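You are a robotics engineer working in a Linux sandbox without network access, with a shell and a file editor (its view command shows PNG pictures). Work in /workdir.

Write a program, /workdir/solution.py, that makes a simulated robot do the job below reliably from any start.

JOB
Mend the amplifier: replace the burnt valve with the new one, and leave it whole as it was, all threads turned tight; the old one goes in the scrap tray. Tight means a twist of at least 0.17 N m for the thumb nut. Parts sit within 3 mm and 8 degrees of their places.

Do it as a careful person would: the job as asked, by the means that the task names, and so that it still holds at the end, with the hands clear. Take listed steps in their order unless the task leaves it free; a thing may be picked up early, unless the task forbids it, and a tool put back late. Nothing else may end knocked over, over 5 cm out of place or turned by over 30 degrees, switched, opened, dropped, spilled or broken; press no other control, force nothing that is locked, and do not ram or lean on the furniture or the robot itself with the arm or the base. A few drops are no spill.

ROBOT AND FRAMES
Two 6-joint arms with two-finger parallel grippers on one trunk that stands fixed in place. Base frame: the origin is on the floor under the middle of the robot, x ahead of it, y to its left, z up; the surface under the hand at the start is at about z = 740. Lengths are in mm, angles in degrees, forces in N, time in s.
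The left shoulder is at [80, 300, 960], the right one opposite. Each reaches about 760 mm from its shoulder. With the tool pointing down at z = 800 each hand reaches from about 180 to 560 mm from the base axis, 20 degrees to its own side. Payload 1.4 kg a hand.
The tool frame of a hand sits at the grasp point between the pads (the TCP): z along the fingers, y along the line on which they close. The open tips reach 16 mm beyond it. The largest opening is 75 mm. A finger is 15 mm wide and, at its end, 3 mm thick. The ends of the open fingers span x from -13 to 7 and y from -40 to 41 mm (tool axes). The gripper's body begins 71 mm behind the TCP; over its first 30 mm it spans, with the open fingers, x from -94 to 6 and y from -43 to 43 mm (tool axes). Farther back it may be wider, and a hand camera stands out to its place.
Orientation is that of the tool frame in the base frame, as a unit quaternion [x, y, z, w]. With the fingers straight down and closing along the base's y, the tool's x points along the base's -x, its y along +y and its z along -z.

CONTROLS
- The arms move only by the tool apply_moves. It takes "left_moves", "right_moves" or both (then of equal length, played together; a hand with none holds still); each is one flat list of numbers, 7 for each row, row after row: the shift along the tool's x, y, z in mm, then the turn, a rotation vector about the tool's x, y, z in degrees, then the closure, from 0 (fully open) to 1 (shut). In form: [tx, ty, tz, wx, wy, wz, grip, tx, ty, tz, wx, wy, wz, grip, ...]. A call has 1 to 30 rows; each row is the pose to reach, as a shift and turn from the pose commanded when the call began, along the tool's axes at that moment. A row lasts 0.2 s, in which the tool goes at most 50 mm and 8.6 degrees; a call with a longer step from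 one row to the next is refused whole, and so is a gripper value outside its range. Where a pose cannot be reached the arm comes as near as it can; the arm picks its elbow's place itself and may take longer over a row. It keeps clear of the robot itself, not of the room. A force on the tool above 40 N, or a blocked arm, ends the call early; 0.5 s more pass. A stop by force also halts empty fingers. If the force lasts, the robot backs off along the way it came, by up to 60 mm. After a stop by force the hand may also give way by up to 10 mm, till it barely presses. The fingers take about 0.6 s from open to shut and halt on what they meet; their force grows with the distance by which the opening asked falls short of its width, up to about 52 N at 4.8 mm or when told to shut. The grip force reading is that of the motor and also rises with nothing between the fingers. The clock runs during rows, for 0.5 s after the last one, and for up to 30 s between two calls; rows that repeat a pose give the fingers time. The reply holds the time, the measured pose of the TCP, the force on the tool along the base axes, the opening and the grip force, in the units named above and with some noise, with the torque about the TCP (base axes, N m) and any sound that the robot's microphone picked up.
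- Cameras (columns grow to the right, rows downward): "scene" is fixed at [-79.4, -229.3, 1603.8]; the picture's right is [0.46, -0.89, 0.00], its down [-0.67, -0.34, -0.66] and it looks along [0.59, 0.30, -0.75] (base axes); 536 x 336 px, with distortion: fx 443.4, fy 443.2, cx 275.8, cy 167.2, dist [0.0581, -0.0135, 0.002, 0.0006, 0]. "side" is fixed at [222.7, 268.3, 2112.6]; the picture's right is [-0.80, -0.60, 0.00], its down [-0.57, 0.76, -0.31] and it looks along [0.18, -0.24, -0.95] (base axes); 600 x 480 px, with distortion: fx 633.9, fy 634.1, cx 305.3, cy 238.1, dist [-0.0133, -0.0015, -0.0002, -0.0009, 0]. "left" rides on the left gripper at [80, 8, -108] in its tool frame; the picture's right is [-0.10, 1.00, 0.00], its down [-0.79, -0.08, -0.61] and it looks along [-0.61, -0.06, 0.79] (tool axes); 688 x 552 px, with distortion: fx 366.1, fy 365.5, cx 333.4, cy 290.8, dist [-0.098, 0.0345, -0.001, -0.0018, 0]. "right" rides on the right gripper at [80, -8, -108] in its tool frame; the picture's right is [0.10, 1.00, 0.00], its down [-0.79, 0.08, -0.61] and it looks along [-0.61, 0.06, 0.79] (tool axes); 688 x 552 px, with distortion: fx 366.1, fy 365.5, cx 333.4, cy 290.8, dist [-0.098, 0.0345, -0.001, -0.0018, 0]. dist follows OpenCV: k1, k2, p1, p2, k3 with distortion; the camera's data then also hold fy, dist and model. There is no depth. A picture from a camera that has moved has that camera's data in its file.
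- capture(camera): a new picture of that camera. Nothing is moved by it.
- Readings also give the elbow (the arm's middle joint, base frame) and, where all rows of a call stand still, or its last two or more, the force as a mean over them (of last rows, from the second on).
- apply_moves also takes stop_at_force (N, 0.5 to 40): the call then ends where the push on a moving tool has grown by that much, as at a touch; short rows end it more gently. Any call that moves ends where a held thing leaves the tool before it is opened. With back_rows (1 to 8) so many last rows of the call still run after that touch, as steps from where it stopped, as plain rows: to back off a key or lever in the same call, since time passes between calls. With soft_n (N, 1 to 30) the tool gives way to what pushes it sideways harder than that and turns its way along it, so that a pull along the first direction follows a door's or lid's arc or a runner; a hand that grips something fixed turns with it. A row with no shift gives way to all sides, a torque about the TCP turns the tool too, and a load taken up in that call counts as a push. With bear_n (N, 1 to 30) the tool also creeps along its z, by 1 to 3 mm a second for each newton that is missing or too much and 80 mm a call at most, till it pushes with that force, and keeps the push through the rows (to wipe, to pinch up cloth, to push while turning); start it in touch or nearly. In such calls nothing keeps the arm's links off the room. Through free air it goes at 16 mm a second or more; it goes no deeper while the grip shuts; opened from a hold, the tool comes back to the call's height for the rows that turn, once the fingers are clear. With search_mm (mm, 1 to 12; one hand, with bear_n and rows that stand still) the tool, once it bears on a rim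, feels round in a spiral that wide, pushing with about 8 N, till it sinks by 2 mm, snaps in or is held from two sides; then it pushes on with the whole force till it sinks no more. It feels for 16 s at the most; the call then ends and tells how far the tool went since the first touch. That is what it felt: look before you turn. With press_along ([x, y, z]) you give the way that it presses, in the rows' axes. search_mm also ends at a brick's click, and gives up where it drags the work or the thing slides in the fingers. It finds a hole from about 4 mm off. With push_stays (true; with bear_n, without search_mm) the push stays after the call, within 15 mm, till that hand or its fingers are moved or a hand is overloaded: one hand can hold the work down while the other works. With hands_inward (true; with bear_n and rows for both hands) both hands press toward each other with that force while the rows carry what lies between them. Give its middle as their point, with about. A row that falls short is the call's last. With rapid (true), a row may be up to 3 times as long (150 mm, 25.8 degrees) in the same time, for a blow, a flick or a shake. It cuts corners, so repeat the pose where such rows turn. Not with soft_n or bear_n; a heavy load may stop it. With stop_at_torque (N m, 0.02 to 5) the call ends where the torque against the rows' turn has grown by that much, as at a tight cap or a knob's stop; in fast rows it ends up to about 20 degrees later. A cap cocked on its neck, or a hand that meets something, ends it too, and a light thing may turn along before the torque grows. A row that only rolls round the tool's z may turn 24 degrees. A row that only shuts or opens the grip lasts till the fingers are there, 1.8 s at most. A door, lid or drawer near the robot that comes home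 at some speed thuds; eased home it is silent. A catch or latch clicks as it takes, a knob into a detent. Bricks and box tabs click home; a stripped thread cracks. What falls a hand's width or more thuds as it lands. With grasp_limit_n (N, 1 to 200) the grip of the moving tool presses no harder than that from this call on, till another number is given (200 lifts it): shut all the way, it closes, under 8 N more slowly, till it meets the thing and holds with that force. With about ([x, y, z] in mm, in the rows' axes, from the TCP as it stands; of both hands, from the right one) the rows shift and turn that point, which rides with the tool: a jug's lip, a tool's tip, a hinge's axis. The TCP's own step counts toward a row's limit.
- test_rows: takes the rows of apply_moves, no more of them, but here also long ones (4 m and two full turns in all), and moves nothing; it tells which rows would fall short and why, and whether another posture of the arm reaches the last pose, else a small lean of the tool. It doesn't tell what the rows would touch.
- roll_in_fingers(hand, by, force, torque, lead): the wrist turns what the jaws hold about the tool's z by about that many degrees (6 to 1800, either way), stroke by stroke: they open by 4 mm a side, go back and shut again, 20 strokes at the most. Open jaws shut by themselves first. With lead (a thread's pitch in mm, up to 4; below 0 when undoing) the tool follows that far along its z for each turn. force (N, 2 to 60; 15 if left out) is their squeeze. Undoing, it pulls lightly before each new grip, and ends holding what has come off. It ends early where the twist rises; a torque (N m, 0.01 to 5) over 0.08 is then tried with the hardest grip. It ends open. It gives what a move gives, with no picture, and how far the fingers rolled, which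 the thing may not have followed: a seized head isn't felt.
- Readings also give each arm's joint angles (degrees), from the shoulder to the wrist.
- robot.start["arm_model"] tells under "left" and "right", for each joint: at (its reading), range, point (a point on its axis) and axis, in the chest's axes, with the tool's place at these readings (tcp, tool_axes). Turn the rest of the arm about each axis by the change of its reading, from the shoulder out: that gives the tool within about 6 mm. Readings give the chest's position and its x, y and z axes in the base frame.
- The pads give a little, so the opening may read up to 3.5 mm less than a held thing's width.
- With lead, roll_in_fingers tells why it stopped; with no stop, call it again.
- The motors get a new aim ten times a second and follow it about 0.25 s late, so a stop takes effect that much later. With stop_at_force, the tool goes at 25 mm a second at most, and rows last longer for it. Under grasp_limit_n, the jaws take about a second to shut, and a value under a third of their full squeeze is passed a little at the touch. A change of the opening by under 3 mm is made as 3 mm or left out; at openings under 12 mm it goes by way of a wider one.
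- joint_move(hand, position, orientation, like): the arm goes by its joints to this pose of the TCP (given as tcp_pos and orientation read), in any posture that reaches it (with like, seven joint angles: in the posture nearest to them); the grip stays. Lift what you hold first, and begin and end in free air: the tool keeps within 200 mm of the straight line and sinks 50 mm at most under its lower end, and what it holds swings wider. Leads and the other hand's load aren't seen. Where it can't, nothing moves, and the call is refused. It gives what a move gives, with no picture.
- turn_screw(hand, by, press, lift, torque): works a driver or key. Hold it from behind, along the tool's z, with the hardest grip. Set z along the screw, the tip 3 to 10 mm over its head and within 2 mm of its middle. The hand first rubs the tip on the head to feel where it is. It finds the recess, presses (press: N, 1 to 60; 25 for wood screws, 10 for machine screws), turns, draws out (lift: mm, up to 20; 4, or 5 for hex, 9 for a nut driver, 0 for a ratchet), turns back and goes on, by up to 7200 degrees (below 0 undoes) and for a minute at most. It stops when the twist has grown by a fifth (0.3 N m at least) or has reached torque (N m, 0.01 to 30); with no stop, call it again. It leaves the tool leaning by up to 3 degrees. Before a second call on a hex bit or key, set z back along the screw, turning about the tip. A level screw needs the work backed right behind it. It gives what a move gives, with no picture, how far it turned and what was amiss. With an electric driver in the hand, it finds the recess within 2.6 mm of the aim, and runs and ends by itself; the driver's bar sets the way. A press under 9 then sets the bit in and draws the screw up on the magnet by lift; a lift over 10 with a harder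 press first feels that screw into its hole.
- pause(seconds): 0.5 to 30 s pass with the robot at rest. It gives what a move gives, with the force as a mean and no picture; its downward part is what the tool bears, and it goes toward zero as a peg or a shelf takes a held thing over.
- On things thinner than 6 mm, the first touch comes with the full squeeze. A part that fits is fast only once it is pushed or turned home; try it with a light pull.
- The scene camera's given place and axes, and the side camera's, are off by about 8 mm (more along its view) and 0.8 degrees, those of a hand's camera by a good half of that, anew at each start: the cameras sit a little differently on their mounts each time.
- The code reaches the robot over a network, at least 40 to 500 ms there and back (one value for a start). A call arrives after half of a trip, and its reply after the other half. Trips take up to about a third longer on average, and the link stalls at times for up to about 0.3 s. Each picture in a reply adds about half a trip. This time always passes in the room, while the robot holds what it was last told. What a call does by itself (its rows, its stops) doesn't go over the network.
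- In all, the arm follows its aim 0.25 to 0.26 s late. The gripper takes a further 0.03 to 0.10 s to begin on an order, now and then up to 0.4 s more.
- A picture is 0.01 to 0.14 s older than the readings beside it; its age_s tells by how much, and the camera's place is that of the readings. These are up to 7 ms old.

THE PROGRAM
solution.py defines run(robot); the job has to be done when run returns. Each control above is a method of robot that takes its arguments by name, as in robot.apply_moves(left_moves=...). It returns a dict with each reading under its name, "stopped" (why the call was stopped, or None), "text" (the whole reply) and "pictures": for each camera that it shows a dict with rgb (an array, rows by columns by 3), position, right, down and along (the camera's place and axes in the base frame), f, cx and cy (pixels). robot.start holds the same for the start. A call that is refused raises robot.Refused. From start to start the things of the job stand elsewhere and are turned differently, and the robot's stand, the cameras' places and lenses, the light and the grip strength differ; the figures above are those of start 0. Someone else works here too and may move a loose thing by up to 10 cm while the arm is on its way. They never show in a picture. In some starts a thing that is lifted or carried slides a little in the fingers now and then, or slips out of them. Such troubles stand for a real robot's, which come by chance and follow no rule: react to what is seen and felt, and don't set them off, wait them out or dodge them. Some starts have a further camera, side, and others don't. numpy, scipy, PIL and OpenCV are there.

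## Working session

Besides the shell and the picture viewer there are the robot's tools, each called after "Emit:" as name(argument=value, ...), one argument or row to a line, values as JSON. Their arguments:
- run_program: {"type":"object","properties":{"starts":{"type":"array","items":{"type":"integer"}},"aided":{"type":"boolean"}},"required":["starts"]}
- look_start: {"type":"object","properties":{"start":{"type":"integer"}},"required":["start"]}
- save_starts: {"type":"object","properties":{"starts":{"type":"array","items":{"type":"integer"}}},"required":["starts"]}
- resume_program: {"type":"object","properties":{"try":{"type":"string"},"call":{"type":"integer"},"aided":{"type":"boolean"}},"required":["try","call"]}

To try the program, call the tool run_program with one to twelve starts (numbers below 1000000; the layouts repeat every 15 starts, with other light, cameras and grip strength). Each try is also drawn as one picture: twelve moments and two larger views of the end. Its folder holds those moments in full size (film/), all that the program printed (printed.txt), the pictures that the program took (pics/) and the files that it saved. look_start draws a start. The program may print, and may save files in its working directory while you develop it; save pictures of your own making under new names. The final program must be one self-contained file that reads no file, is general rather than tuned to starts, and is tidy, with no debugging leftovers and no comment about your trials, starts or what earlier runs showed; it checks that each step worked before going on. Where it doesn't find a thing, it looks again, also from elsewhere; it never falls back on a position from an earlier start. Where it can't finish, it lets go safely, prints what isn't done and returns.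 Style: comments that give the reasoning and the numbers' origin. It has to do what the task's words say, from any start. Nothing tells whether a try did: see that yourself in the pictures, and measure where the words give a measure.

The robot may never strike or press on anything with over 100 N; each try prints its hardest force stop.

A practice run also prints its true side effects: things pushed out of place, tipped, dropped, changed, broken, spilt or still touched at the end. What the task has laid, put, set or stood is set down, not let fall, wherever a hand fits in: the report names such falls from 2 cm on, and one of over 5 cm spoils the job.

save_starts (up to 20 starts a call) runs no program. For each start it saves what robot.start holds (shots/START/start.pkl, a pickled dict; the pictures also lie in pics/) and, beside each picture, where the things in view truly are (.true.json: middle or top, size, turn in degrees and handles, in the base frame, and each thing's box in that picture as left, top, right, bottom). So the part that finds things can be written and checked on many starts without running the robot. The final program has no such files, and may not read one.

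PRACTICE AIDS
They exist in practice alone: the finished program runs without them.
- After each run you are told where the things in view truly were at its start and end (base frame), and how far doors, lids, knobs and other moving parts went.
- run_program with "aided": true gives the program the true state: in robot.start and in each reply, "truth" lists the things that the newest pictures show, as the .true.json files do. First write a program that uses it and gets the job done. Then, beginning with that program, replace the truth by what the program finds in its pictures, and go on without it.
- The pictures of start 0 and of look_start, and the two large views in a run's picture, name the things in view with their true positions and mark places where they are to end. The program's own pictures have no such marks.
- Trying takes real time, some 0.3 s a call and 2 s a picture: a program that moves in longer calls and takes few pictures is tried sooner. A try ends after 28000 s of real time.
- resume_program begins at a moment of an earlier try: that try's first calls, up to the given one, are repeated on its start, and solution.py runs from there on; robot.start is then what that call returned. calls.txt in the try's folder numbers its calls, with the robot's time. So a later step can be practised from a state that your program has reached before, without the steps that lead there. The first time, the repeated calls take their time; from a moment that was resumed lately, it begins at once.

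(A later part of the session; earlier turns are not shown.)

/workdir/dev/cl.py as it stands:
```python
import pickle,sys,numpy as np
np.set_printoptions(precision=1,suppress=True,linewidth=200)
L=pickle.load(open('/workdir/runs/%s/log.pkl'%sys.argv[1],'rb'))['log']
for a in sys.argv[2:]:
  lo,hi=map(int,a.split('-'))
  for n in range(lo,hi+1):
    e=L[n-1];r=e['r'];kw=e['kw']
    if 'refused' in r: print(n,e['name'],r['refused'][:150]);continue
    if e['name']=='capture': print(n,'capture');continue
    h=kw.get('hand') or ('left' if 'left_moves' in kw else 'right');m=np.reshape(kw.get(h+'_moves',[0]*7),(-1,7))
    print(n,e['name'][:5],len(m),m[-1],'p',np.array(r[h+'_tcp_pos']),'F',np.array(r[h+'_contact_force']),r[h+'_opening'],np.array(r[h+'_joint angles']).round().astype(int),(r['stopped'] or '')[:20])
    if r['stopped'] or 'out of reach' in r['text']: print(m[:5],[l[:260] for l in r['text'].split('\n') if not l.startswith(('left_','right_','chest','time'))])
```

```bash
cd /workdir; cat src/60_nuts.py
```

```text
    # -- the nuts
    # The far nut is out of reach with the fingers straight down, so they are pitched forward and the
    # hand swings about the stud in strokes.

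    NUT_POINT = np.array([-0.5, 0, 10])    # between the tips, which then stay 2.5 mm above the cage
    TIP_POINTS = NUT_POINT, (3, 0, 13), (-2, 0, 13)    # for a nut that lies low: also the tips' corners
    NUT_PITCH = 20
    NUT_FORCE = 25

    def nut_hold(self, head, yaw):
        return tool_at(head, attitude(self.outward(head) + yaw, self.NUT_PITCH), self.NUT_POINT)

    def swing(self, head):
        """Half the widest stroke that the joints allow."""
        for half in range(90, 20, -5):
            poses = [self.nut_hold(head + dz * UP, yaw) for yaw in np.linspace(-half, half, 9) for dz in (0, 35)]
            if slack(self.arm.joints_for(poses)).min() > 4:
                return half
        raise Trouble("a nut is out of reach")

    def sweep(self, head, start, end, lift=lambda share: 0):
        """Poses of a stroke; lift gives the height over the head for each share of it."""
        shares = np.linspace(0, 1, int(abs(end - start) / 7.5) + 2)[1:]
        return [self.nut_hold(head + lift(s) * UP, start + s * (end - start)) for s in shares]

    def reach_nut(self, nut, end):
        """Bring the open fingers round a nut on its stud, at one end (1 or -1) of the strokes.
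        Returns the nut's head and the yaw there."""
        head = apply(nut.pose, NUT_HEAD)
        yaw = end * self.swing(head)
        self.arm.open_to(nut.opening)
        self.travel(self.nut_hold(head + 35 * UP, yaw))
        view = self.look()
        nut.pose = self.near_chassis(view, apply(inv(self.amp), head)) @ inv(self.amp) @ nut.pose
        if found := self.match(view, [nut], [0.4, 0.4, 1, 0, 0, 0], head):
            nut.pose = found.motion @ nut.pose
        head = apply(nut.pose, NUT_HEAD)
        self.arm.approach(self.nut_hold(head, yaw), self.NUT_POINT, level=1.5, turn=3)
        return head, yaw

    def grip_nut(self, force):
        """Its head is 23.7 mm wide, and the pads give a little."""
        if not 20 < self.arm.grip(force) < 26:
            raise Trouble("the fingers aren't on a nut's rim")

    def swing_back(self, nut, head, yaw):
        """Open and go back to the stroke's start, a little higher so that the tips don't drag."""
        self.arm.open_to(nut.opening)
        now = (apply(self.arm.pose, self.NUT_POINT) - head)[2]
        self.arm.follow(self.sweep(head, -yaw, yaw, lambda share: np.interp(share, (0, 0.8, 1), (max(now, 4), 4, 0))))
        self.arm.settle(self.nut_hold(head, yaw), self.NUT_POINT, level=2, height=3, turn=3, tries=3)

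    def comes_off(self, head, start, end):
        """A stroke that ends with a pull of 9 mm.  On its thread the nut lets the hand follow by 3."""
        arm = self.arm
        low = np.r_[head[:2], apply(arm.pose, self.NUT_POINT)[2]]
        pull = [self.nut_hold(low + dz * UP, end) for dz in (3, 6, 9)]
        arm.follow(self.sweep(low, start, end) + pull, learn=False)
        LOG("stroke", apply(arm.pose, self.NUT_POINT) - low, arm.opening)
        return apply(arm.pose, self.NUT_POINT)[2] > low[2] + 5

    def unscrew(self, nut):
        head, yaw = self.reach_nut(nut, -1)
        self.tight = [other for other in self.tight if other is not nut]
        # The thread has a pitch of 1 mm and lets go after a little over six turns.
        for _ in range(9 * 180 // -yaw):
            self.grip_nut(self.NUT_FORCE)
            if self.comes_off(head, yaw, -yaw):
                nut.pose = frame(apply(self.arm.pose, self.NUT_POINT) - NUT_HEAD)
                self.take(nut)
                return self.rise(20)
            head[2] -= yaw / 180
            nut.pose = raised(nut.pose, -yaw / 180)
            self.swing_back(nut, head, yaw)
        raise Trouble("a nut doesn't come off")

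    def screwing_hold(self, nut):
        holds = turned(np.eye(4), 10) @ tool_at(NUT_HEAD, attitude(0, self.NUT_PITCH), self.NUT_POINT)
        merit = self.rate(nut.pose @ holds, nut, 30)
        return merit.max(), holds[merit.argmax()]

    def righting_holds(self):
        """Grips across a nut's rim, and their costs: it is to be put down as nearly upright as may be.  Near the
        table the hand can only pitch from -30 to 48 degrees, so from its head it gets onto its hub by way of its rim."""
        grips = list(itertools.product(range(-180, 180, 6), self.TIP_POINTS, (10.5, 7.5)))
        holds = turned(np.eye(4), 15) @ [[tool_at(height * UP, attitude(0, pitch), point)] for pitch, point, height in grips]
        costs = [max(-30 - pitch, pitch - 48, 0) / 60 + abs(pitch - 10) / 400 + point[2] / 30 - height / 60
                 for pitch, point, height in grips]
        return holds.reshape(-1, 4, 4), np.repeat(costs, holds.shape[1])

    def wall_holds(self, nut):
        """Grips that just get a nut into the open, whichever way it lies.  Against the chassis only those
        fit that are square to it."""
        middle, square = apply(nut.pose, (0, 0, 8)), bearing(self.amp[:2, 0])
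        tilts = np.array(list(itertools.product(range(0, 360, 10), (-30, -15, 0, 15, 30, 37, 43, 47, 51), (-24, -12, 0, 12, 24))))
        holds = [tool_at(middle, attitude(square + yaw, pitch, lean), point) for yaw, pitch, lean in tilts for point in self.TIP_POINTS]
        return inv(nut.pose) @ holds, np.repeat(4 + np.abs(tilts[:, 2]) / 200, len(self.TIP_POINTS))

    def pick_fallen_nut(self, nut):
        holds, costs = map(np.concatenate, zip(self.righting_holds(), self.wall_holds(nut)))
        merit = self.rate(nut.pose @ holds, nut, self.lift_of(nut))
        best = np.where(merit > -0.9, merit / 3 - costs + 8 * np.minimum(merit, 0), -99).argmax()
        LOG("  nut hold", merit[best], costs[best], (nut.pose @ holds[best])[:3, 2], holds[best][:3, 2], (merit > -0.9).sum())
        if merit[best] < -0.9:
            raise Trouble("no grip on a nut", nut)
        self.pick(nut, holds[best], 35)
        self.rise(self.lift_of(nut))

    def nut_places(self, nut):
        """Free places for the held nut, near by and out of the cage's way, in the attitudes that the
        hand can give it there; and their costs.  It rights itself from a tilt of some 25 degrees."""
        spots = np.mgrid[-240:241:15, -230:60:15, TABLE:TABLE + 1].reshape(3, -1).T
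        places = apply(self.room, spots)
        gaps = self.free_places(nut, np.array([frame(place) for place in places]))
        costs = (np.maximum(40 - gaps, 0) / 60 + np.maximum(-110 - spots[:, 1], 0) / 250
                 + norm(places[:, :2] - nut.pose[:2, 3], axis=1) / 1000)
        good = [i for i in np.argsort(costs) if gaps[i] > 15]
        if not good:
            raise Trouble("no room for a nut")
        good = good[:10] + good[10:130:6]
        out = self.outward(places[good[0]])
        turns = np.array([attitude(out + yaw, pitch) for yaw in range(-90, 91, 18) for pitch in range(-36, 53, 4)]) @ self.grasp[:3, :3]
        tilts = np.degrees(np.arccos(np.clip(turns[:, 2, 2], -1, 1)))
        # The finger tips may reach lower than the nut; then it is let go from a few millimetres up.
        tips = [apply(inv(self.grasp), (x, 0, 16)) - NUT_HEAD for x in (-5, 6)]
        heights = np.maximum(nut.rest_height(turns), 2.5 - (turns[:, 2] @ np.transpose(tips)).min(1))
        poses = np.array([tool_at(height * UP, R, NUT_HEAD) for height, R in zip(heights, turns)])[tilts < tilts.min() + 30]
        return (np.array([frame(places[i]) for i in good])[:, None] @ poses,
                costs[good, None] - costs[good[0]] + (tilts[tilts < tilts.min() + 30] - tilts.min()) / 25)

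    def carry_nut(self, goal):
        """Straight up, level across and straight down, so that if it slips it lands flat and stays near."""
        ends = self.arm.pose, goal
        top = max(pose[2, 3] for pose in ends)
        for pose in ends:
            if top - pose[2, 3] > 50 and slack(self.arm.joints_for(corner := raised(pose, top - pose[2, 3]))) > 3:
                self.travel(corner)
        self.travel(goal)

    def park_nut(self, nut):
        """Stand a nut on the open table, from the hand or from wherever it has fallen."""
        for _ in range(7):
            if self.held:
                self.check_grasp()
                self.put_down()
                self.forget(nut)
            if nut not in self.things:
                self.retrieve(nut)
            if self.on_table(nut) and self.screwing_hold(nut)[0] > 0.1:
                return
            self.note_bare(self.view_of(apply(self.room, (0, -130, TABLE)), reach=(260, 360)))
            self.pick_fallen_nut(nut)
        raise Trouble("a nut can't be stood up")

    def remove_nut(self, nut, side):
        if self.seated(nut, self.stud(side)):
            self.note_bare(self.view_of(apply(self.room, (60 * side, -130, TABLE)), reach=(260, 360)))
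            self.unscrew(nut)
        self.park_nut(nut)

    def start_nut(self, nut, side):
        """Take a nut from the table, slip it over a stud and turn it onto the thread."""
        arm = self.arm
        self.park_nut(nut)
        self.pick(nut, self.screwing_hold(nut)[1], 40, turn=0)
        self.rise(25)
        self.grip_nut(40)
        seat = raised(self.stud(side), THREAD)
        seat = seat @ placed(0, 0, self.outward(seat[:, 3]) + 180 - bearing((seat @ inv(self.grasp))[:2, 0]))
        self.carry_nut(raised(seat, STUD_LEAD + 25) @ inv(self.grasp))
        arm.line(raised(seat, STUD_LEAD + 14) @ inv(self.grasp), step=3)
        view = self.check_grasp(plain=0)
        seat = self.near_chassis(view, (side * STUD_X, 0, STUD_TOP)) @ inv(self.amp) @ seat
        self.insert(seat, STUD_LEAD, (0, 0, 0), play=0.8)
        self.lower(seat)
        head, end = apply(arm.pose, self.NUT_POINT), -self.swing(apply(seat, NUT_HEAD))
        arm.follow(self.sweep(head, 0, end + 5), learn=False)
        self.press(-nut.weight)
        if self.comes_off(head, end + 5, end):
            raise Trouble("a nut doesn't take the thread")
        self.let_go()
        nut.pose = raised(self.stud(side), THREAD + end / 360)
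        self.back_off()

    def screw_down(self, nut):
        """Run a nut down and tighten it, till the twist is 0.28 N m above that of the free strokes.
        That is the 0.17 N m asked for and well over twice the scatter of the joints' friction.
        The fingers slip round the knurled head at about 0.01 N m for each newton of grip, which
        limits the twist; it swells and ebbs every 30 degrees, so it is read every 8."""
        arm = self.arm
        head, yaw = self.reach_nut(nut, 1)
        free, force, down = [], 40, self.amp[2, 3] + CAGE_TOP
        for _ in range(10 * 180 // yaw):
            near = nut.pose[2, 3] < down + 2 and len(free) >= 3
            self.grip_nut(force if near else 20)
            marks = np.r_[yaw, np.arange(32 * near, -1, -8) - yaw]
            for start, end in zip(marks, marks[1:]):
                arm.follow(self.sweep(head, start, end), learn=False)
                if not near:
                    free.append(arm.twist)
                twist = arm.twist - np.median(free)
                LOG("  down", end, force, nut.pose[2, 3], apply(arm.pose, self.NUT_POINT) - head, arm.opening, twist, TRUE(self, nut))
                if near and twist >= 0.28:
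                    arm.relax()
                    arm.open_to(nut.opening)
                    nut.pose = raised(nut.pose, down - nut.pose[2, 3])
                    self.tight.append(nut)
                    self.back_off()
                    return print("a nut is tight at %.2f N m" % twist)
                force += 2 * (near and twist > 0.1)
            drop = min(yaw / 180, nut.pose[2, 3] - down)
            head[2] -= drop
            nut.pose = raised(nut.pose, -drop)
            self.swing_back(nut, head, yaw)
        raise Trouble("a nut doesn't get tight")

    def replace_nut(self, nut, side):
        if not self.seated(nut, self.stud(side)):
            self.start_nut(nut, side)
        if nut not in self.tight:
            self.screw_down(nut)

    # -- the cage
    # Its lower edge has to rise 109 mm to clear the studs.

    CAGE_LIFT = 125

    def cage_holds(self):
        most = 30 if self.cage.is_level(self.cage.pose) else 60
        tilts = np.array([(end, pitch, lean) for end in (0, 180) for pitch in range(-10, 51, 10) for lean in range(-most, most + 1, 10)])
        holds = [tool_at(HANDLE, attitude(*tilt), (-2, 0, 6)) for tilt in tilts]
        return np.array(holds)[:, None], norm(tilts[:, 1:] * (1, 1.5), axis=1) / (5 * most)

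    def cage_places(self):
        """Free places in front of the amplifier; the narrower, the more they cost."""
        places = np.array([self.room @ placed(x, y, yaw, TABLE - DECK) for x in range(-150, 200, 25)
                           for y in range(-270, -100, 20) for yaw in range(-60, 61, 15)])
        gaps = self.free_places(self.cage, places)
        LOG("  cage places", np.sort(gaps)[::-1][[0, 20, 100]])
        good = np.argsort(-gaps)[:150]
        good = good[gaps[good] > 20]
        if not len(good):
            raise Trouble("no room for the cage")
        return places[good], np.maximum(60 - gaps[good], 0) / 60

    def carry_cage(self, place):
        """Straight up by the handle from where it is, righting it on the way, and level across to above a place."""
        arm, start = self.arm, self.arm.pose @ self.grasp
        above = tool_at(np.r_[apply(start, HANDLE)[:2], HANDLE[2] + self.CAGE_LIFT], rot(z=bearing(start[:2, 0])), HANDLE)
        arm.line(above @ inv(self.grasp), step=7, learn=False)
        arm.line(raised(place, self.CAGE_LIFT - place[2, 3]) @ inv(self.grasp), step=15, learn=False)

    def cage_hold(self, places, costs=0.0):
        lifts = self.CAGE_LIFT + HANDLE[2] - apply(self.cage.pose, HANDLE)[2], self.CAGE_LIFT - places[0, 2, 3]
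        merit, hold = self.best_hold(self.cage, *self.cage_holds(), places, lifts, costs)
        if merit < -0.9:
            raise Trouble("no grip on the cage")
        return hold

    def shove_cage(self, way, far):
        """Push the lying cage across the table, with the shut fingers behind its top's upper edge."""
        arm, cage = self.arm, self.cage
        tips = apply(cage.pose, (0, 17 * np.sign(cage.pose[2, 1]), CAGE_TOP + 10))
        tilts = np.array(list(itertools.product((-90, 90), range(-20, 51, 10), range(-30, 31, 10))))
        poses = np.array([tool_at(tips, attitude(bearing(way) + yaw, pitch, lean), (0, 0, 16)) for yaw, pitch, lean in tilts])
        push = frame((far + 6) * way)
        merit = self.rate(np.array([poses, push @ poses]), cage, 30, shut=True).min(0) - norm(tilts[:, 1:], axis=1) / 200
        LOG("  shove", far, merit.max(), tilts[merit.argmax()])
        if merit.max() < -0.9:
            raise Trouble("the cage can't be got at")
        start = poses[merit.argmax()]
        arm.open_to(0)
        self.travel(raised(start, 40))
        arm.approach(start, level=1.5, height=2, turn=2, tries=4)
        arm.line(push @ start, step=4, learn=False, stop_at_force=25)
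        arm.line(frame(-5 * way) @ arm.pose)
        self.rise(40)

    def right_cage(self):
        """Stand up the cage that lies on its side, or first push it to where there is room for that.
        The hand can't turn with it, but in a light grip the round handle turns and the cage swings down."""
        arm, cage = self.arm, self.cage
        way, up = heading(bearing(-cage.pose[:2, 2])), np.sign(cage.pose[2, 1])
        tilts = np.array(list(itertools.product((0, 180), range(-20, 51, 10), (70, 80, 90, 97))))
        holds = np.array([rot(x=-up * lean) @ attitude(end, pitch) for end, pitch, lean in tilts])
        poses = cage.pose @ [tool_at(HANDLE, R, (-2, 0, 4)) for R in holds]
        # It stands with its handle 122 mm up, and hanging askew it needs 4 more.
        handle = apply(cage.pose, HANDLE)
        lift = frame(45 * way + (TABLE + 122 + 15 - handle[2]) * UP)
        for far in range(0, 121, 15):
            here = frame(far * way) @ poses
            merit = self.rate(np.array([here, lift @ here]), cage, 30).min(0) - np.abs(tilts[:, 1]) / 200
            if merit.max() > (0.3 if far else -0.3):
                break
        else:
            raise Trouble("no grip on the cage")
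        LOG("  right", far, merit.max(), tilts[merit.argmax()])
        if far:
            return self.shove_cage(way, far + 10)
        self.pick(cage, inv(cage.pose) @ poses[merit.argmax()], 7)
        arm.line(lift @ arm.pose, step=4, learn=False)
        cage.pose = tool_at(apply(arm.pose @ self.grasp, HANDLE), rot(z=bearing(cage.pose[:2, 0])), HANDLE)
        self.take(cage)
        LOG("  hangs", TRUE(self, cage))
        self.lower(raised(cage.pose, TABLE - DECK - cage.pose[2, 3]), within=12)
        self.let_go()
        self.back_off()

    def park_cage(self):
        """Stand it on the open table, from the amplifier, from the hand or from wherever it has fallen."""
        cage = self.cage
        if not self.held:
            for _ in range(3):
                if between(cage.pose[:3, 2], UP) > 55:
                    self.right_cage()
                    self.retrieve(cage)
            if self.on_table(cage) and cage.room(cage.pose, self.chassis.boxes()) > 20:
                return
            self.note_bare(self.view_of(apply(self.room, (0, -190, TABLE)), reach=(260, 360)))
            self.pick(cage, self.cage_hold(*self.cage_places()), 50, turn=0.6)
        self.closed = False
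        places, costs = self.cage_places()
        place = self.best_place(cage, self.grasp, places, self.CAGE_LIFT + DECK - TABLE, costs)[1]
        LOG("  cage place", apply(inv(self.amp), place[:3, 3]), wrap(bearing(place[:2, 0]) - bearing(self.amp[:2, 0])))
        self.carry_cage(place)
        self.arm.line(raised(place, 30) @ inv(self.grasp), step=15, learn=False)
        self.set_down(place)
        self.confirm(cage, 2, 1)
        LOG("  parked", TRUE(self, cage))

    def lower_cage(self):
        cage, arm = self.cage, self.arm
        self.park_cage()
        hold = self.cage_hold(self.amp[None])
        # The cage will hide the chassis, so measure that first, from where the hand is going to be.
        arm.open_to(FULL_OPENING)
        self.travel(raised(self.amp, 25) @ hold)
        self.shift_amplifier(self.near_chassis(self.look(), (0, 0, 850)))
        self.pick(cage, hold, 50, turn=1)
        self.carry_cage(self.amp)
        self.check_grasp()
        entry = STUD_TOP - CAGE_TOP + 2
        arm.line(raised(self.amp, entry + 12) @ inv(self.grasp), step=6, learn=False)
        self.check_grasp(plain=0)
        self.insert(self.amp, entry, CAGE_TOP * UP, turn=0.35)
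        self.lower(self.amp, 4, within=3)
        self.let_go()
        cage.pose = self.amp
        self.back_off()

    def replace_cage(self):
        # If it has slipped, it may have dropped home by itself; on a stud's tip that end is 15 mm higher.
        ends = apply(inv(self.amp) @ self.cage.pose, [(x, 0, CAGE_TOP) for x in (-STUD_X, STUD_X)])
        if self.held or norm(ends - [(x, 0, CAGE_TOP) for x in (-STUD_X, STUD_X)], axis=1).max() > 5:
            self.lower_cage()
        self.confirm(self.cage, 1, 0.3)
        self.cage.pose, self.closed = self.amp, True
        LOG("  cage on", TRUE(self, self.cage))
```

```bash
cd /workdir; sed -n 1,60p runs/047_start75/log.txt | cut -c1-220; python3 dev/cl.py 047_start75 331-345 | cut -c1-300
```

```text
[311 0s] STEP 6 taking off the cage call 311 real 0.06
[314 856s]   cage [  25.11 -128.52  792.87] 92.33
[314 856s]    cage votes 612 579 698
[316 862s]   cage [  25.36 -127.11  784.99] 86.99
[316 862s]    cage votes 596 571 698
[316 862s]    cage votes 675 656 686
[318 869s]   cage [  25.3  -127.14  784.62] 86.87
[318 869s]    cage votes 595 571 698
[318 869s]    cage votes 674 655 686
[318 869s]    cage votes 843 823 887
[318 869s]   retrieved cage [ 33.55 -91.13 786.64] off [ 0.8 -0.6 -2.5] z 783 tilt 87/86.9 yaw -147/-147
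[318 869s]   right 30 0.88 [180   0  97]
[318 869s]   shove 40 0.92 [-90   0 -10]
[322 881s]   settle 0 [ 0.28 -0.69  0.14 -0.05  0.06 -0.06]
[323 885s] EVENT moved valve cage [ 316.  -114.8  783. ] [294.1 -88.7 781. ] -147.0 -146.0 since 322 hand [ 309. -111.  823.]
[327 892s]   cage [  24.73 -157.87  781.8 ] 90.28
[327 892s]    cage votes 863 844 890
[329 897s]   cage [  25.32 -157.37  783.29] 89.35
[329 897s]    cage votes 866 843 890
[329 897s]    cage votes 244 227 263
[331 903s]   cage [  25.71 -157.44  783.12] 89.5
[331 903s]    cage votes 867 842 890
[331 903s]    cage votes 244 227 263
[331 903s]    cage votes 1208 1186 1260
[331 903s]   retrieved cage [  32.61 -121.09  783.45] off [ 0.9 -0.1 -2.3] z 781 tilt 90/89.5 yaw -146/-145
[331 903s]   right 0 0.82 [180   0  97]
[341 924s]   settle 5 [-1.13  1.64 -0.22  0.55 -0.31 -0.07]
[342 926s]   grip cage 19.8
[342 926s] TROUBLE the fingers missed the cage ['park_cage', 'right_cage', 'pick']
[348 936s]   cage [  26.84 -164.03  780.83] 90.22
[348 936s]    cage votes 905 888 937
[350 941s]   cage [  27.29 -163.72  782.68] 90.19
[350 941s]    cage votes 909 886 937
[350 941s]    cage votes 711 688 734
[352 947s]   cage [  26.89 -163.82  782.9 ] 90.61
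[352 947s]    cage votes 909 886 937
[352 947s]    cage votes 710 688 734
[352 947s]    cage votes 991 976 1049
[352 947s]   retrieved cage [  34.09 -127.53  782.51] off [ 1.4  0.3 -1.7] z 781 tilt 90/90.6 yaw -146/-146
[352 947s]   right 0 0.93 [180   0  97]
[362 968s]   settle 5 [-1.57  1.03 -0.91  0.26  0.15  0.23]
[363 969s]   grip cage 19.8
[363 969s] TROUBLE the fingers missed the cage ['park_cage', 'right_cage', 'pick']
[369 980s]   cage [  26.1  -168.96  781.73] 90.25
[369 980s]    cage votes 917 896 926
[371 987s]   cage [  26.47 -168.72  782.61] 89.43
[371 987s]    cage votes 918 896 926
[371 987s]    cage votes 65 59 66
[374 993s]   cage [  26.51 -168.8   782.68] 89.42
[374 993s]    cage votes 919 896 926
[374 993s]    cage votes 64 59 66
[374 993s]    cage votes 554 535 582
[374 993s]   retrieved cage [  34.15 -132.6   783.05] off [ 0.8 -0.4 -2.9] z 780 tilt 90/89.4 yaw -147/-147
[374 993s]   right 0 0.97 [180   0  97]
[384 1014s]   settle 5 [-0.24  0.51 -1.18  0.29 -0.07  0.06]
[385 1015s]   grip cage 19.8
[385 1015s] TROUBLE the fingers missed the cage ['park_cage', 'right_cage', 'pick']
[391 1026s]   cage [  27.69 -175.76  780.8 ] 88.74
[391 1026s]    cage votes 798 780 831
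[393 1031s]   cage [  28.24 -175.41  782.95] 89.64
331 capture
332 apply 1 [ 0.   0.   0.  -0.  -0.   0.   0.6] p [285.3 -26.8 918.1] F [-4.3 -5.2 -1.3] 31.9 [ 53  29   0  82  81 109 100] 
333 apply 13 [-94.2 -35.1  60.4 -23.3  -1.9 -76.1   0.6] p [ 330.  -130.9  894.7] F [3.  3.1 0.2] 31.9 [ 35  15   0 107  50  97   2] 
334 apply 5 [17.8  8.6 71.4  0.8  2.6 -0.7  0.6] p [ 330.4 -129.3  831.6] F [0.3 0.3 1.6] 31.9 [ 36  21   0 114  37  97   2] 
335 apply 7 [ 4.5 -0.3 38.3 -0.1 -0.   0.4  0.6] p [ 334.9 -133.8  795.4] F [0.3 0.5 4.5] 31.9 [ 35  26   0 117  29  97   1] 
336 apply 6 [ 0.9  9.9  5.4 -0.8 -0.1  0.7  0.6] p [ 334.6 -132.1  793.2] F [ 2.  -1.6  7.5] 31.7 [ 35  26   0 118  28  98   1] 
337 apply 4 [-8.7 -5.8 -9.3  0.6 -1.1 -0.2  0.6] p [ 335.4 -133.   792.8] F [-1.7 -2.5  1.9] 31.9 [ 35  26   0 118  28  98   1] 
338 apply 4 [-0.2 -0.7  0.2  0.1 -0.   0.4  0.6] p [ 335.7 -133.1  792.4] F [-0.6 -1.6  0.9] 31.9 [ 35  26   0 118  28  98   1] 
339 apply 4 [-0.2 -0.4  0.1  0.   0.1  0.1  0.6] p [ 335.7 -133.4  791.5] F [ 0.1 -2.1  1.9] 31.9 [ 35  26   0 117  28  98   1] 
340 apply 4 [ 0.4 -0.2  0.  -0.1  0.2 -0.4  0.6] p [ 335.6 -133.4  791.2] F [1.2 0.  1.9] 31.9 [ 35  26   0 117  28  98   1] 
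341 apply 4 [ 0.  -0.1  0.3  0.   0.1 -0.1  0.6] p [ 334.  -133.8  788.2] F [0.7 0.5 1.1] 31.9 [ 35  27   0 117  28  97   1] 
342 apply 2 [ 0.1 -2.2  0.5  0.6  0.1 -0.1  1. ] p [ 333.7 -133.4  788.1] F [ 0.9  0.5 -0.5] 19.8 [ 35  27   0 117  28  97   1] 
343 pause 1 [0 0 0 0 0 0 0] p [ 333.6 -132.8  788.1] F [ 0.5 -0.5  0.1] 9.9 [ 35  27   0 117  28  97   1] 
344 apply 1 [-0.2  1.2 -0.  -0.3 -0.   0.1  1. ] p [ 333.7 -132.8  788.2] F [ 2.3  1.1 -1. ] 9.9 [ 35  27   0 117  28  97   1] 
345 apply 1 [ 0.   0.   0.   0.   0.  -0.   0.5] p [ 334.6 -134.4  788.7] F [ 1.2  0.4 -0.2] 35.9 [ 35  27   0 117  28  97   1] 
```

```bash
cd /workdir; cat src/30_arm.py
```

```text
# ---------------------------------------------------------------- the arm

# Spheres round the moving parts; sizes are those of the task's text and of the hand's pictures.
# The shut finger on the +y side is a wedge: at each z of the tool, its far edge (x) and half its thickness.
FINGER_ROWS = [(14.5, -6, 1.5), (8, -10.5, 2.1), (0, -16, 2.7), (-10, -23, 3.5), (-20, -30, 5), (-32, -42, 6.7),
               (-46, -64, 8.7), (-60, -97, 11)]
FINGER_SPHERES = [((x, r, z), r) for z, far, r in FINGER_ROWS for x in np.linspace(6 - r, far + r, 4)]
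# The hand and the arm: (frame of the chain, centre, radius).
ARM_SPHERES = ([(6, (x, y, -80), 17) for x in (-78, -56, -32, -8) for y in (-30, 0, 30)]
               + [(6, (-44, 0, z), 32) for z in (-105, -135, -166)]
               + [(6, (85, 0, -115), 21), (6, (50, 0, -113), 12), (6, (15, 0, -110), 12)]
               + [(3, (74, 0, 55), 42), (3, (0, 0, 0), 45), (3, (30, 0, 45), 38), (2, (0, 0, 0), 55)]
               + [(2, (x, 0, 60), 38) for x in (60, 120, 185)])
# What the hand's camera sees of a finger and of the rail behind it, as corners in the tool frame.
FINGER_CORNERS = [(6, 0, 16), (6, 2.5, 16), (-5, 0, 16), (-5, 2.5, 16), (-50, 0, -40), (-90, 0, -61),
                  (-90, 24, -61), (4, 24, -61), (4, 0, -61), (4, 18, -38), (4, 0, -75), (4, 24, -75)]
FINGER_TIP = np.array([6.0, 1.8, 16.0])
FULL_OPENING = 75.0
NO_EFFORT = np.zeros(3), np.zeros(3)


def box_distance(points, pose, box):
    """Signed distance of points from a box."""
    p, spans = apply(inv(pose), points), np.reshape(box, (3, 2))
    d = np.maximum(spans[:, 0] - p, p - spans[:, 1])
    return norm(np.maximum(d, 0), axis=-1) + np.minimum(d.max(-1), 0)


def distance(points, obstacles):
    """Distance of points from the nearest of the obstacles (pose, box); what is beyond 120 mm doesn't matter."""
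    least = np.full(points.shape[:-1], 120.0)
    for pose, box in obstacles:
        spans = np.reshape(box, (3, 2))
        offset = points - apply(pose, spans.mean(1))
        near = np.einsum("...i,...i->...", offset, offset) < (np.maximum(least, 0) + norm(np.diff(spans)) / 2) ** 2
        least[near] = np.minimum(least[near], box_distance(points[near], pose, box))
    return least


class Arm:
    """One arm.  Its readings are off by offsets of the joints, of its foot and of the hand, which
    are learnt from pictures; all poses that go in and out of this class are true ones."""

    # Deviations of these offsets (six joints; shift and turn of the foot; of the hand) before any
    # picture: the task names 2 to 6 degrees for the hand, nearly all from the wrist.  The foot's yaw
    # and level place can't be told from the work's place, so they stay zero.
    UNKNOWN = np.array([0.01, 1, 1, 3, 3, 3, 0.01, 0.01, 6, 0.3, 0.8, 0.01, 8, 8, 8, 0.5, 0.5, 0.5])
    # Play of the gears: a joint trails its motor by this much.
    BACKLASH = np.array([0.17, 0.06, 0.03, 0.06, 0.05, 0.06])
    # N m for a radian between aim and joint; they agree with the sag under the cage's weight.
    STIFFNESS = np.array([80, 80, 80, 10, 10, 10.0])
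    # Stick and slip make a joint's smallest moves this uncertain.
    JERK = np.array([0.1, 0.2, 0.25, 0.1, 0.08, 0.06])

    def __init__(self, robot, hand):
        self.robot, self.hand = robot, hand
        self.errors = np.zeros(18)
        self.trail = np.zeros(6)
        self.heard = ""    # the sounds since this was last emptied
        self.read(robot.start)
        self.aim = self.sent = self.q.copy()         # sent: the aim with the effort
        self.sure = False                            # whether that is just what the robot has
        self.effort = NO_EFFORT                      # force that the tool is to exert, and where in it
        self.closure = 0.0
        self.load = []    # spheres (centre, radius) of what is held, in the tool frame
        self.given_mount = inv(self.reading) @ View(robot.start["pictures"][hand]).pose
        self.mount = self.given_mount.copy()    # the camera as seen from the real fingers
        # Friction stops each joint this far short of its aim, going down and going up.
        self.dead = np.array([[0.5, 1.2, 0.85, 0.9, 0.75, 0.75]] * 2)

    # -- readings and the error model

    def read(self, reply):
        side, key = SIDE[self.hand], self.hand + "_"
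        j = reply[key + "joint angles"]
        joints = np.array([-side * j[0], j[1], j[3] - 90, j[4], side * (j[5] - 90), -side * j[6]])
        self.reading = frame(reply[key + "tcp_pos"], Rotation.from_quat(reply[key + "orientation"]).as_matrix())
        # The joints are rounded to 0.1 degree, which is up to a millimetre at the tool; its place is
        # read to 0.1 mm.  Least squares gets the best of both.
        model = forward(self.hand, joints)
        weight = 0.03 / np.array([0.1, 0.1, 0.1, 0.05, 0.05, 0.05])
        A = tool_slopes(self.hand, joints) * weight[:, None]
        q = joints + np.linalg.solve(A.T @ A + np.eye(6), A.T @ (weight * motion_of(self.reading @ inv(model), model[:3, 3])))
        if hasattr(self, "q"):
            self.trail = np.clip(self.trail - (q - self.q), -self.BACKLASH, self.BACKLASH)
        self.q, self.reply = q, reply
        self.opening = reply[key + "opening"]
        self.twist = reply[key + "wrist_torque"][2]    # about the vertical, N m
        self.heard += str(reply.get("heard") or "")

    @staticmethod
    def sag(q):
        """What the arm's weight adds to the joints, as measured against pictures: the shoulder and the
        wrist bend with their load, and the wrist's play falls to the loaded side."""
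        r = np.radians(q)
        dip, sag = r[..., 1:4].sum(-1), np.zeros_like(r)
        pitch, yaw = np.cos(dip), -np.sin(r[..., 4]) * np.sin(dip)
        sag[..., 1] = 0.25 * np.sin(r[..., 1])
        sag[..., 3] = 0.36 * pitch + 0.08 * np.tanh(25 * pitch)
        sag[..., 4] = 0.1 * yaw + 0.1 * np.tanh(8 * yaw)
        return sag

    def foot(self, errors):
        return motion(errors[6:12], shoulder(self.hand))

    def camera_pose(self, q, errors):
        return (self.foot(errors) @ forward(self.hand, q + errors[:6] + self.sag(q))
                @ motion(errors[12:]) @ self.given_mount)

    def hand_offset(self):
        return motion(self.errors[12:]) @ self.given_mount @ inv(self.mount)

    def pose_at(self, q):
        return self.camera_pose(q, self.errors) @ inv(self.mount)

    @property
    def joints(self):
        return self.q + self.trail

    @property
    def pose(self):
        return self.pose_at(self.joints)

    def joints_for(self, poses):
        q = inverse(self.hand, inv(self.foot(self.errors)) @ np.asarray(poses) @ inv(self.hand_offset())) - self.errors[:6]
        return q - self.sag(q)

    def look(self):
        """A picture from the hand, placed by the error model, with the hand itself masked."""
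        reply = self.robot.capture(camera=self.hand)
        self.heard += str(reply.get("heard") or "")
        view = View(reply["pictures"][self.hand])
        view.pose = self.camera_pose(self.joints, self.errors)
        pose = self.pose
        for side in (1, -1):
            corners = (np.array(FINGER_CORNERS) + (0, self.opening / 2 + self.closure * 1.5, 0)) * (1, side, 1)
            cv2.fillConvexPoly(view.hidden, cv2.convexHull(np.int32(view.project(apply(pose, corners)))), 1)
        rail = view.project(apply(pose, [(-70, -45, -64), (-70, 45, -64), (0, -45, -62), (0, 45, -62)]))
        view.hidden[int(rail[2:, 1].min()) - 8:] = 1
        margin = 7 if (self.mount != self.given_mount).any() else 45
        view.hidden = cv2.dilate(view.hidden, np.ones((margin, margin), np.uint8))
        return view

    # -- clearance

    def spheres(self, q, opening=None, load=None):
        """Centres (poses x spheres x 3) and radii of the fingers, the arm and the load."""
        half = (self.opening if opening is None else opening) / 2
        parts = [(6, (x, side * (y + half), z), r) for (x, y, z), r in FINGER_SPHERES for side in (1, -1)]
        parts += ARM_SPHERES + [(6, c, r) for c, r in (self.load if load is None else load)]
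        frames = self.foot(self.errors) @ chain(self.hand, np.atleast_2d(q) + self.errors[:6])
        frames[:, 6] = frames[:, 6] @ self.hand_offset()
        index, centres, radii = (np.array(part) for part in zip(*parts))
        spread = np.zeros((len(index), 7, 4))
        spread[np.arange(len(index)), index] = np.c_[centres, np.ones(len(index))]
        return spread.reshape(-1, 28) @ frames[:, :, :3].swapaxes(2, 3).reshape(-1, 28, 3), radii

    def gaps(self, q, obstacles, opening=None, load=None):
        """Gap of each sphere to the obstacles (pose, box) and the table, for each set of joint angles."""
        q = np.atleast_2d(q)
        reached = slack(q) > 1
        centres, radii = self.spheres(q[reached], opening, load)
        gaps = np.full((len(q), len(radii)), -99.0)
        gaps[reached] = np.minimum(distance(centres, obstacles), centres[..., 2] - TABLE) - radii
        return gaps

    def clearance(self, q, obstacles, opening=None):
        return self.gaps(q, obstacles, opening).min(1)

    def merit(self, poses, obstacles, opening):
        """How good poses are to work in: 1 with room to spare; 0 or less with the finger tips 1.5 mm
        from an obstacle, the rest of the fingers 3 mm, the arm 7 mm, or a joint 3 degrees from its limit."""
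        q = self.joints_for(poses).reshape(-1, 6)
        gaps = np.split(self.gaps(q, obstacles, opening, []), [len(FINGER_SPHERES), 2 * len(FINGER_SPHERES)], 1)
        spare = [(gaps[0].min(1) - 1.5) / 2.5, (gaps[1].min(1) - 3) / 4, (gaps[2].min(1) - 7) / 7, (slack(q) - 3) / 5]
        return (1 - np.exp(-np.maximum(spare, -3)).sum(0) - 0.3 * strain(q)).reshape(np.shape(poses)[:-2])

    def route(self, goal, obstacles, gap):
        """Joint waypoints to the goal: straight if that is clear, else by the shortest of many detours."""
        start = np.clip(self.q, LOW + 1.5, HIGH - 1.5)
        ends = self.clearance(np.array([start, goal]), obstacles)

        def clear(a, b, first, last):
            # Near its ends a way need not be clearer than these ends are.
            count = int(np.abs(b - a).max() / 2.5) + 2
            s = np.linspace(0, 1, count)
            need = np.minimum.reduce([gap + 0 * s, first - 2 + 1.2 * s * count, last - 2 + 1.2 * (1 - s) * count])
            return (self.clearance(a + s[:, None] * (b - a), obstacles) >= need).all()

        if clear(start, goal, *ends):
            return [goal]
        rng = np.random.default_rng(0)
        weight = np.array([1.5, 1.5, 1.2, 0.7, 0.6, 0.4])
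        vias = (start + rng.random((1500, 1)) * (goal - start)
                + rng.normal(size=(1500, 6)) / weight * rng.uniform(4, 30, (1500, 1)))
        vias = vias[self.clearance(vias, obstacles) > gap + 5]
        # A load is kept low, so that it can't fall far.
        heights = bool(self.load) * np.maximum(forward(self.hand, vias)[:, 2, 3], 950)
        vias = vias[np.argsort(norm((vias - start) * weight, axis=1) + norm((vias - goal) * weight, axis=1) + heights / 2)]
        # Out of a narrow place, the way is straight up.
        above = self.joints_for([raised(self.pose_at(q), dz) for dz in (60, 120, 180) for q in (start, goal)])
        outward, inward = [], []
        for via in np.vstack([vias[:20], above[slack(above) > 1], vias[20:150], vias[150::4]]):
            out, back = clear(start, via, ends[0], 99), clear(via, goal, 99, ends[1])
            if out and back:
                return [via, goal]
            outward += [via] * int(out)
            inward += [via] * int(back)
        for a in outward[:25]:
            for b in inward[:25]:
                if clear(a, b, 99, 99):
                    return [a, b, goal]
        if gap > 10:
            return self.route(goal, obstacles, 0.6 * gap)
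        raise Trouble("no clear way for the arm")

    # -- moving

    def with_effort(self, aim):
        """The joints are springs: set off from the aim by this much, they exert the effort."""
        force, point = self.effort
        torques = np.degrees(tool_slopes(self.hand, aim, point)[:3]).T @ force / 1000
        return np.clip(aim + np.degrees(torques / self.STIFFNESS), LOW + 0.6, HIGH - 0.6)

    def send(self, aims, **options):
        """Play joint aims, one a row.  Steps that are too long for a row are split."""
        if not self.sure:
            self.renew_aim()
        path = [self.sent]
        for aim in map(self.with_effort, aims):
            for count in itertools.count(1):
                part = np.linspace(path[-1], aim, count + 1)
                steps = inv(forward(self.hand, part[:-1])) @ forward(self.hand, part[1:])
                # A load is carried at half speed.  As the elbow nears straight (-76 degrees), its brisk
                # moves read as ever larger forces, so they are kept small.
                if (norm(steps[:, :3, 3], axis=1).max() < (20 if self.load else 40)
                        and norm(rotvec(steps), axis=1).max() < 8.3
                        and abs(part[1, 2] - part[0, 2]) < (max(part[:, 2].min() + 76, 17) / 27) ** 2):
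                    break
            path += list(part[1:])
        for first in range(1, len(path), 30):
            part = np.array(path[first:first + 30])
            steps = inv(forward(self.hand, self.sent)) @ forward(self.hand, part)
            rows = np.c_[steps[:, :3, 3], rotvec(steps), np.full(len(steps), self.closure)]
            try:
                self.read(self.robot.apply_moves(**{self.hand + "_moves": rows.ravel().tolist()}, **options))
            except self.robot.Refused as refusal:
                raise Trouble("a move was refused: %s" % refusal)
            self.sent = part[-1]
            if self.reply["stopped"] or "out of reach" in self.reply["text"]:
                self.aim, self.sent, self.sure = self.q, self.q, False
                raise Trouble("the arm stopped: %s" % (self.reply["stopped"] or "out of reach"))
            if self.load and self.opening < 4:
                raise Trouble("the fingers are empty")
        self.aim = aims[-1]

    def renew_aim(self):
        """Rows count from the last aim, which is only roughly known at the start and after a stop, so
        set it anew.  That is refused while the hand touches something; till then the rough one will do."""
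        q, here = self.q, forward(self.hand, self.q)
        with suppress(self.robot.Refused):
            self.read(self.robot.joint_move(hand=self.hand, position=here[:3, 3].tolist(),
                                            orientation=Rotation.from_matrix(here[:3, :3]).as_quat().tolist(),
                                            like=self.reply[self.hand + "_joint angles"]))
            self.sent, self.sure = q, not self.reply["stopped"]

    @property
    def middle(self):
        """The aim, counted from the joints, that just bears the arm's weight."""
        return (self.dead[1] - self.dead[0]) / 2

    def lead(self, way):
        """How far the aim has to run ahead of joints that move the given way (-1 to 1 each)."""
        return way * np.where(way > 0, self.dead[1], self.dead[0])

    def run_joints(self, path, learn=True, **options):
        """Follow joint angles, with the aim ahead by the friction."""
        path = np.asarray(path)
        if not (slack(path) > -1).all():
            raise Trouble("a pose is out of reach")
        steps = np.diff(np.vstack([self.joints, path]), axis=0)
        way, trail, aims = np.zeros(6), self.trail, []
        for q, step in zip(path, steps):
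            way = np.clip(way + step / 0.12, -1, 1)
            trail = np.clip(trail - step, -self.BACKLASH, self.BACKLASH)
            aims.append(q - trail + self.lead(way))
        before = self.q
        self.send(aims + aims[-1:] * 2, **options)
        if learn:
            for j in np.flatnonzero((np.abs(way) == 1) & (way * (self.q - before) > 0.5)):
                short = np.clip(way[j] * (self.aim[j] - self.q[j]), 0, 2.2)
                self.dead[int(way[j] > 0), j] += 0.25 * (short - self.dead[int(way[j] > 0), j])

    def travel(self, goal, obstacles, gap=15):
        """Go to a pose through free air."""
        goal = self.joints_for(goal)
        if slack(goal) < 0:
            raise Trouble("a pose is out of reach")
        for q in self.route(goal, obstacles, gap):
            # The last bit is taken slowly, so that the joints don't coast past it.
            near = q - (q - self.joints) * min(0.5, 1.5 / max(np.abs(q - self.joints).max(), 1e-6))
            self.run_joints([near, q])

    def follow(self, poses, **options):
        self.run_joints(self.joints_for(poses), **options)

    def line(self, goal, step=8.0, **options):
        """Go straight to a pose, step mm a row."""
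        far = max(norm(goal[:3, 3] - self.pose[:3, 3]) / step, norm(rotvec(goal @ inv(self.pose))) / (0.6 * step))
        self.follow(blend(self.pose, goal, int(far) + 1), **options)

    def approach(self, goal, point=(0, 0, 0), **tolerances):
        """Go straight to a pose near other things.  On a long way the joints may run some
        millimetres past their aim, so the last 6 mm are a move of their own."""
        way = goal[:3, 3] - self.pose[:3, 3]
        if norm(way) > 9:
            self.line(frame(-6 * unit(way)) @ goal)
        self.line(goal, step=2)
        return self.settle(goal, point, **tolerances)

    def settle(self, goal, point=(0, 0, 0), level=0.4, height=1.6, turn=1.0, tries=8):
        """Nudge the tool onto a pose, till the given point of it is within the tolerances."""
        weight = 1 / np.array([level, level, height, turn, turn, turn])
        boost = np.zeros((2, 6))
        for attempt in range(tries + 1):
            miss = weight * motion_of(goal @ inv(self.pose), apply(self.pose, point))
            if attempt == tries or max(norm(miss[:2]), abs(miss[2]), norm(miss[3:])) < 1:
                break
            # Each joint that moves adds its own jerk, so take the set that is likely to end nearest.
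            J = tool_slopes(self.hand, self.q, point) * weight[:, None]
            plans = []
            for bits in range(1, 64):
                A = J * (bits >> np.arange(6) & 1)
                step = np.linalg.solve(A.T @ A + np.diag(0.1 * (A * A).sum(0) + 1e-6), A.T @ miss)
                plans.append((norm(miss - A @ step) ** 2 + norm(A * self.JERK) ** 2, step))
            step = min(plans, key=lambda plan: plan[0])[1]
            way, before = np.sign(step.round(4)), self.q
            step = step + np.abs(way) * (self.trail + way * self.BACKLASH)
            # A steady aim makes a joint stick and then jump.  A push of two rows moves it by about
            # 0.6 of what the push has beyond the friction, and can be as small as needed.
            side = (way > 0).astype(int), np.arange(6)
            push = np.where(way, step / 0.6 + self.lead(way) + way * boost[side], self.middle)
            self.send([before + push] * 2 + [before + step + self.middle] * 2)
            boost[side] += 0.8 * np.clip(way * (before + step - self.q), -0.3, 0.3)
        LOG("  settle", attempt, miss / weight)
        return attempt < tries

    def relax(self):
        """Take the aim back to where the joints are, so that they push on nothing."""
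        self.send([self.q + self.middle])

    def open_to(self, opening):
        self.closure = float(np.clip(1 - opening / FULL_OPENING, 0, 1))
        self.send([self.aim])

    def grip(self, force):
        """Shut with a limited force; returns the opening."""
        self.closure = 1.0
        self.send([self.q + self.middle] * 2, grasp_limit_n=force)
        return self.opening
```

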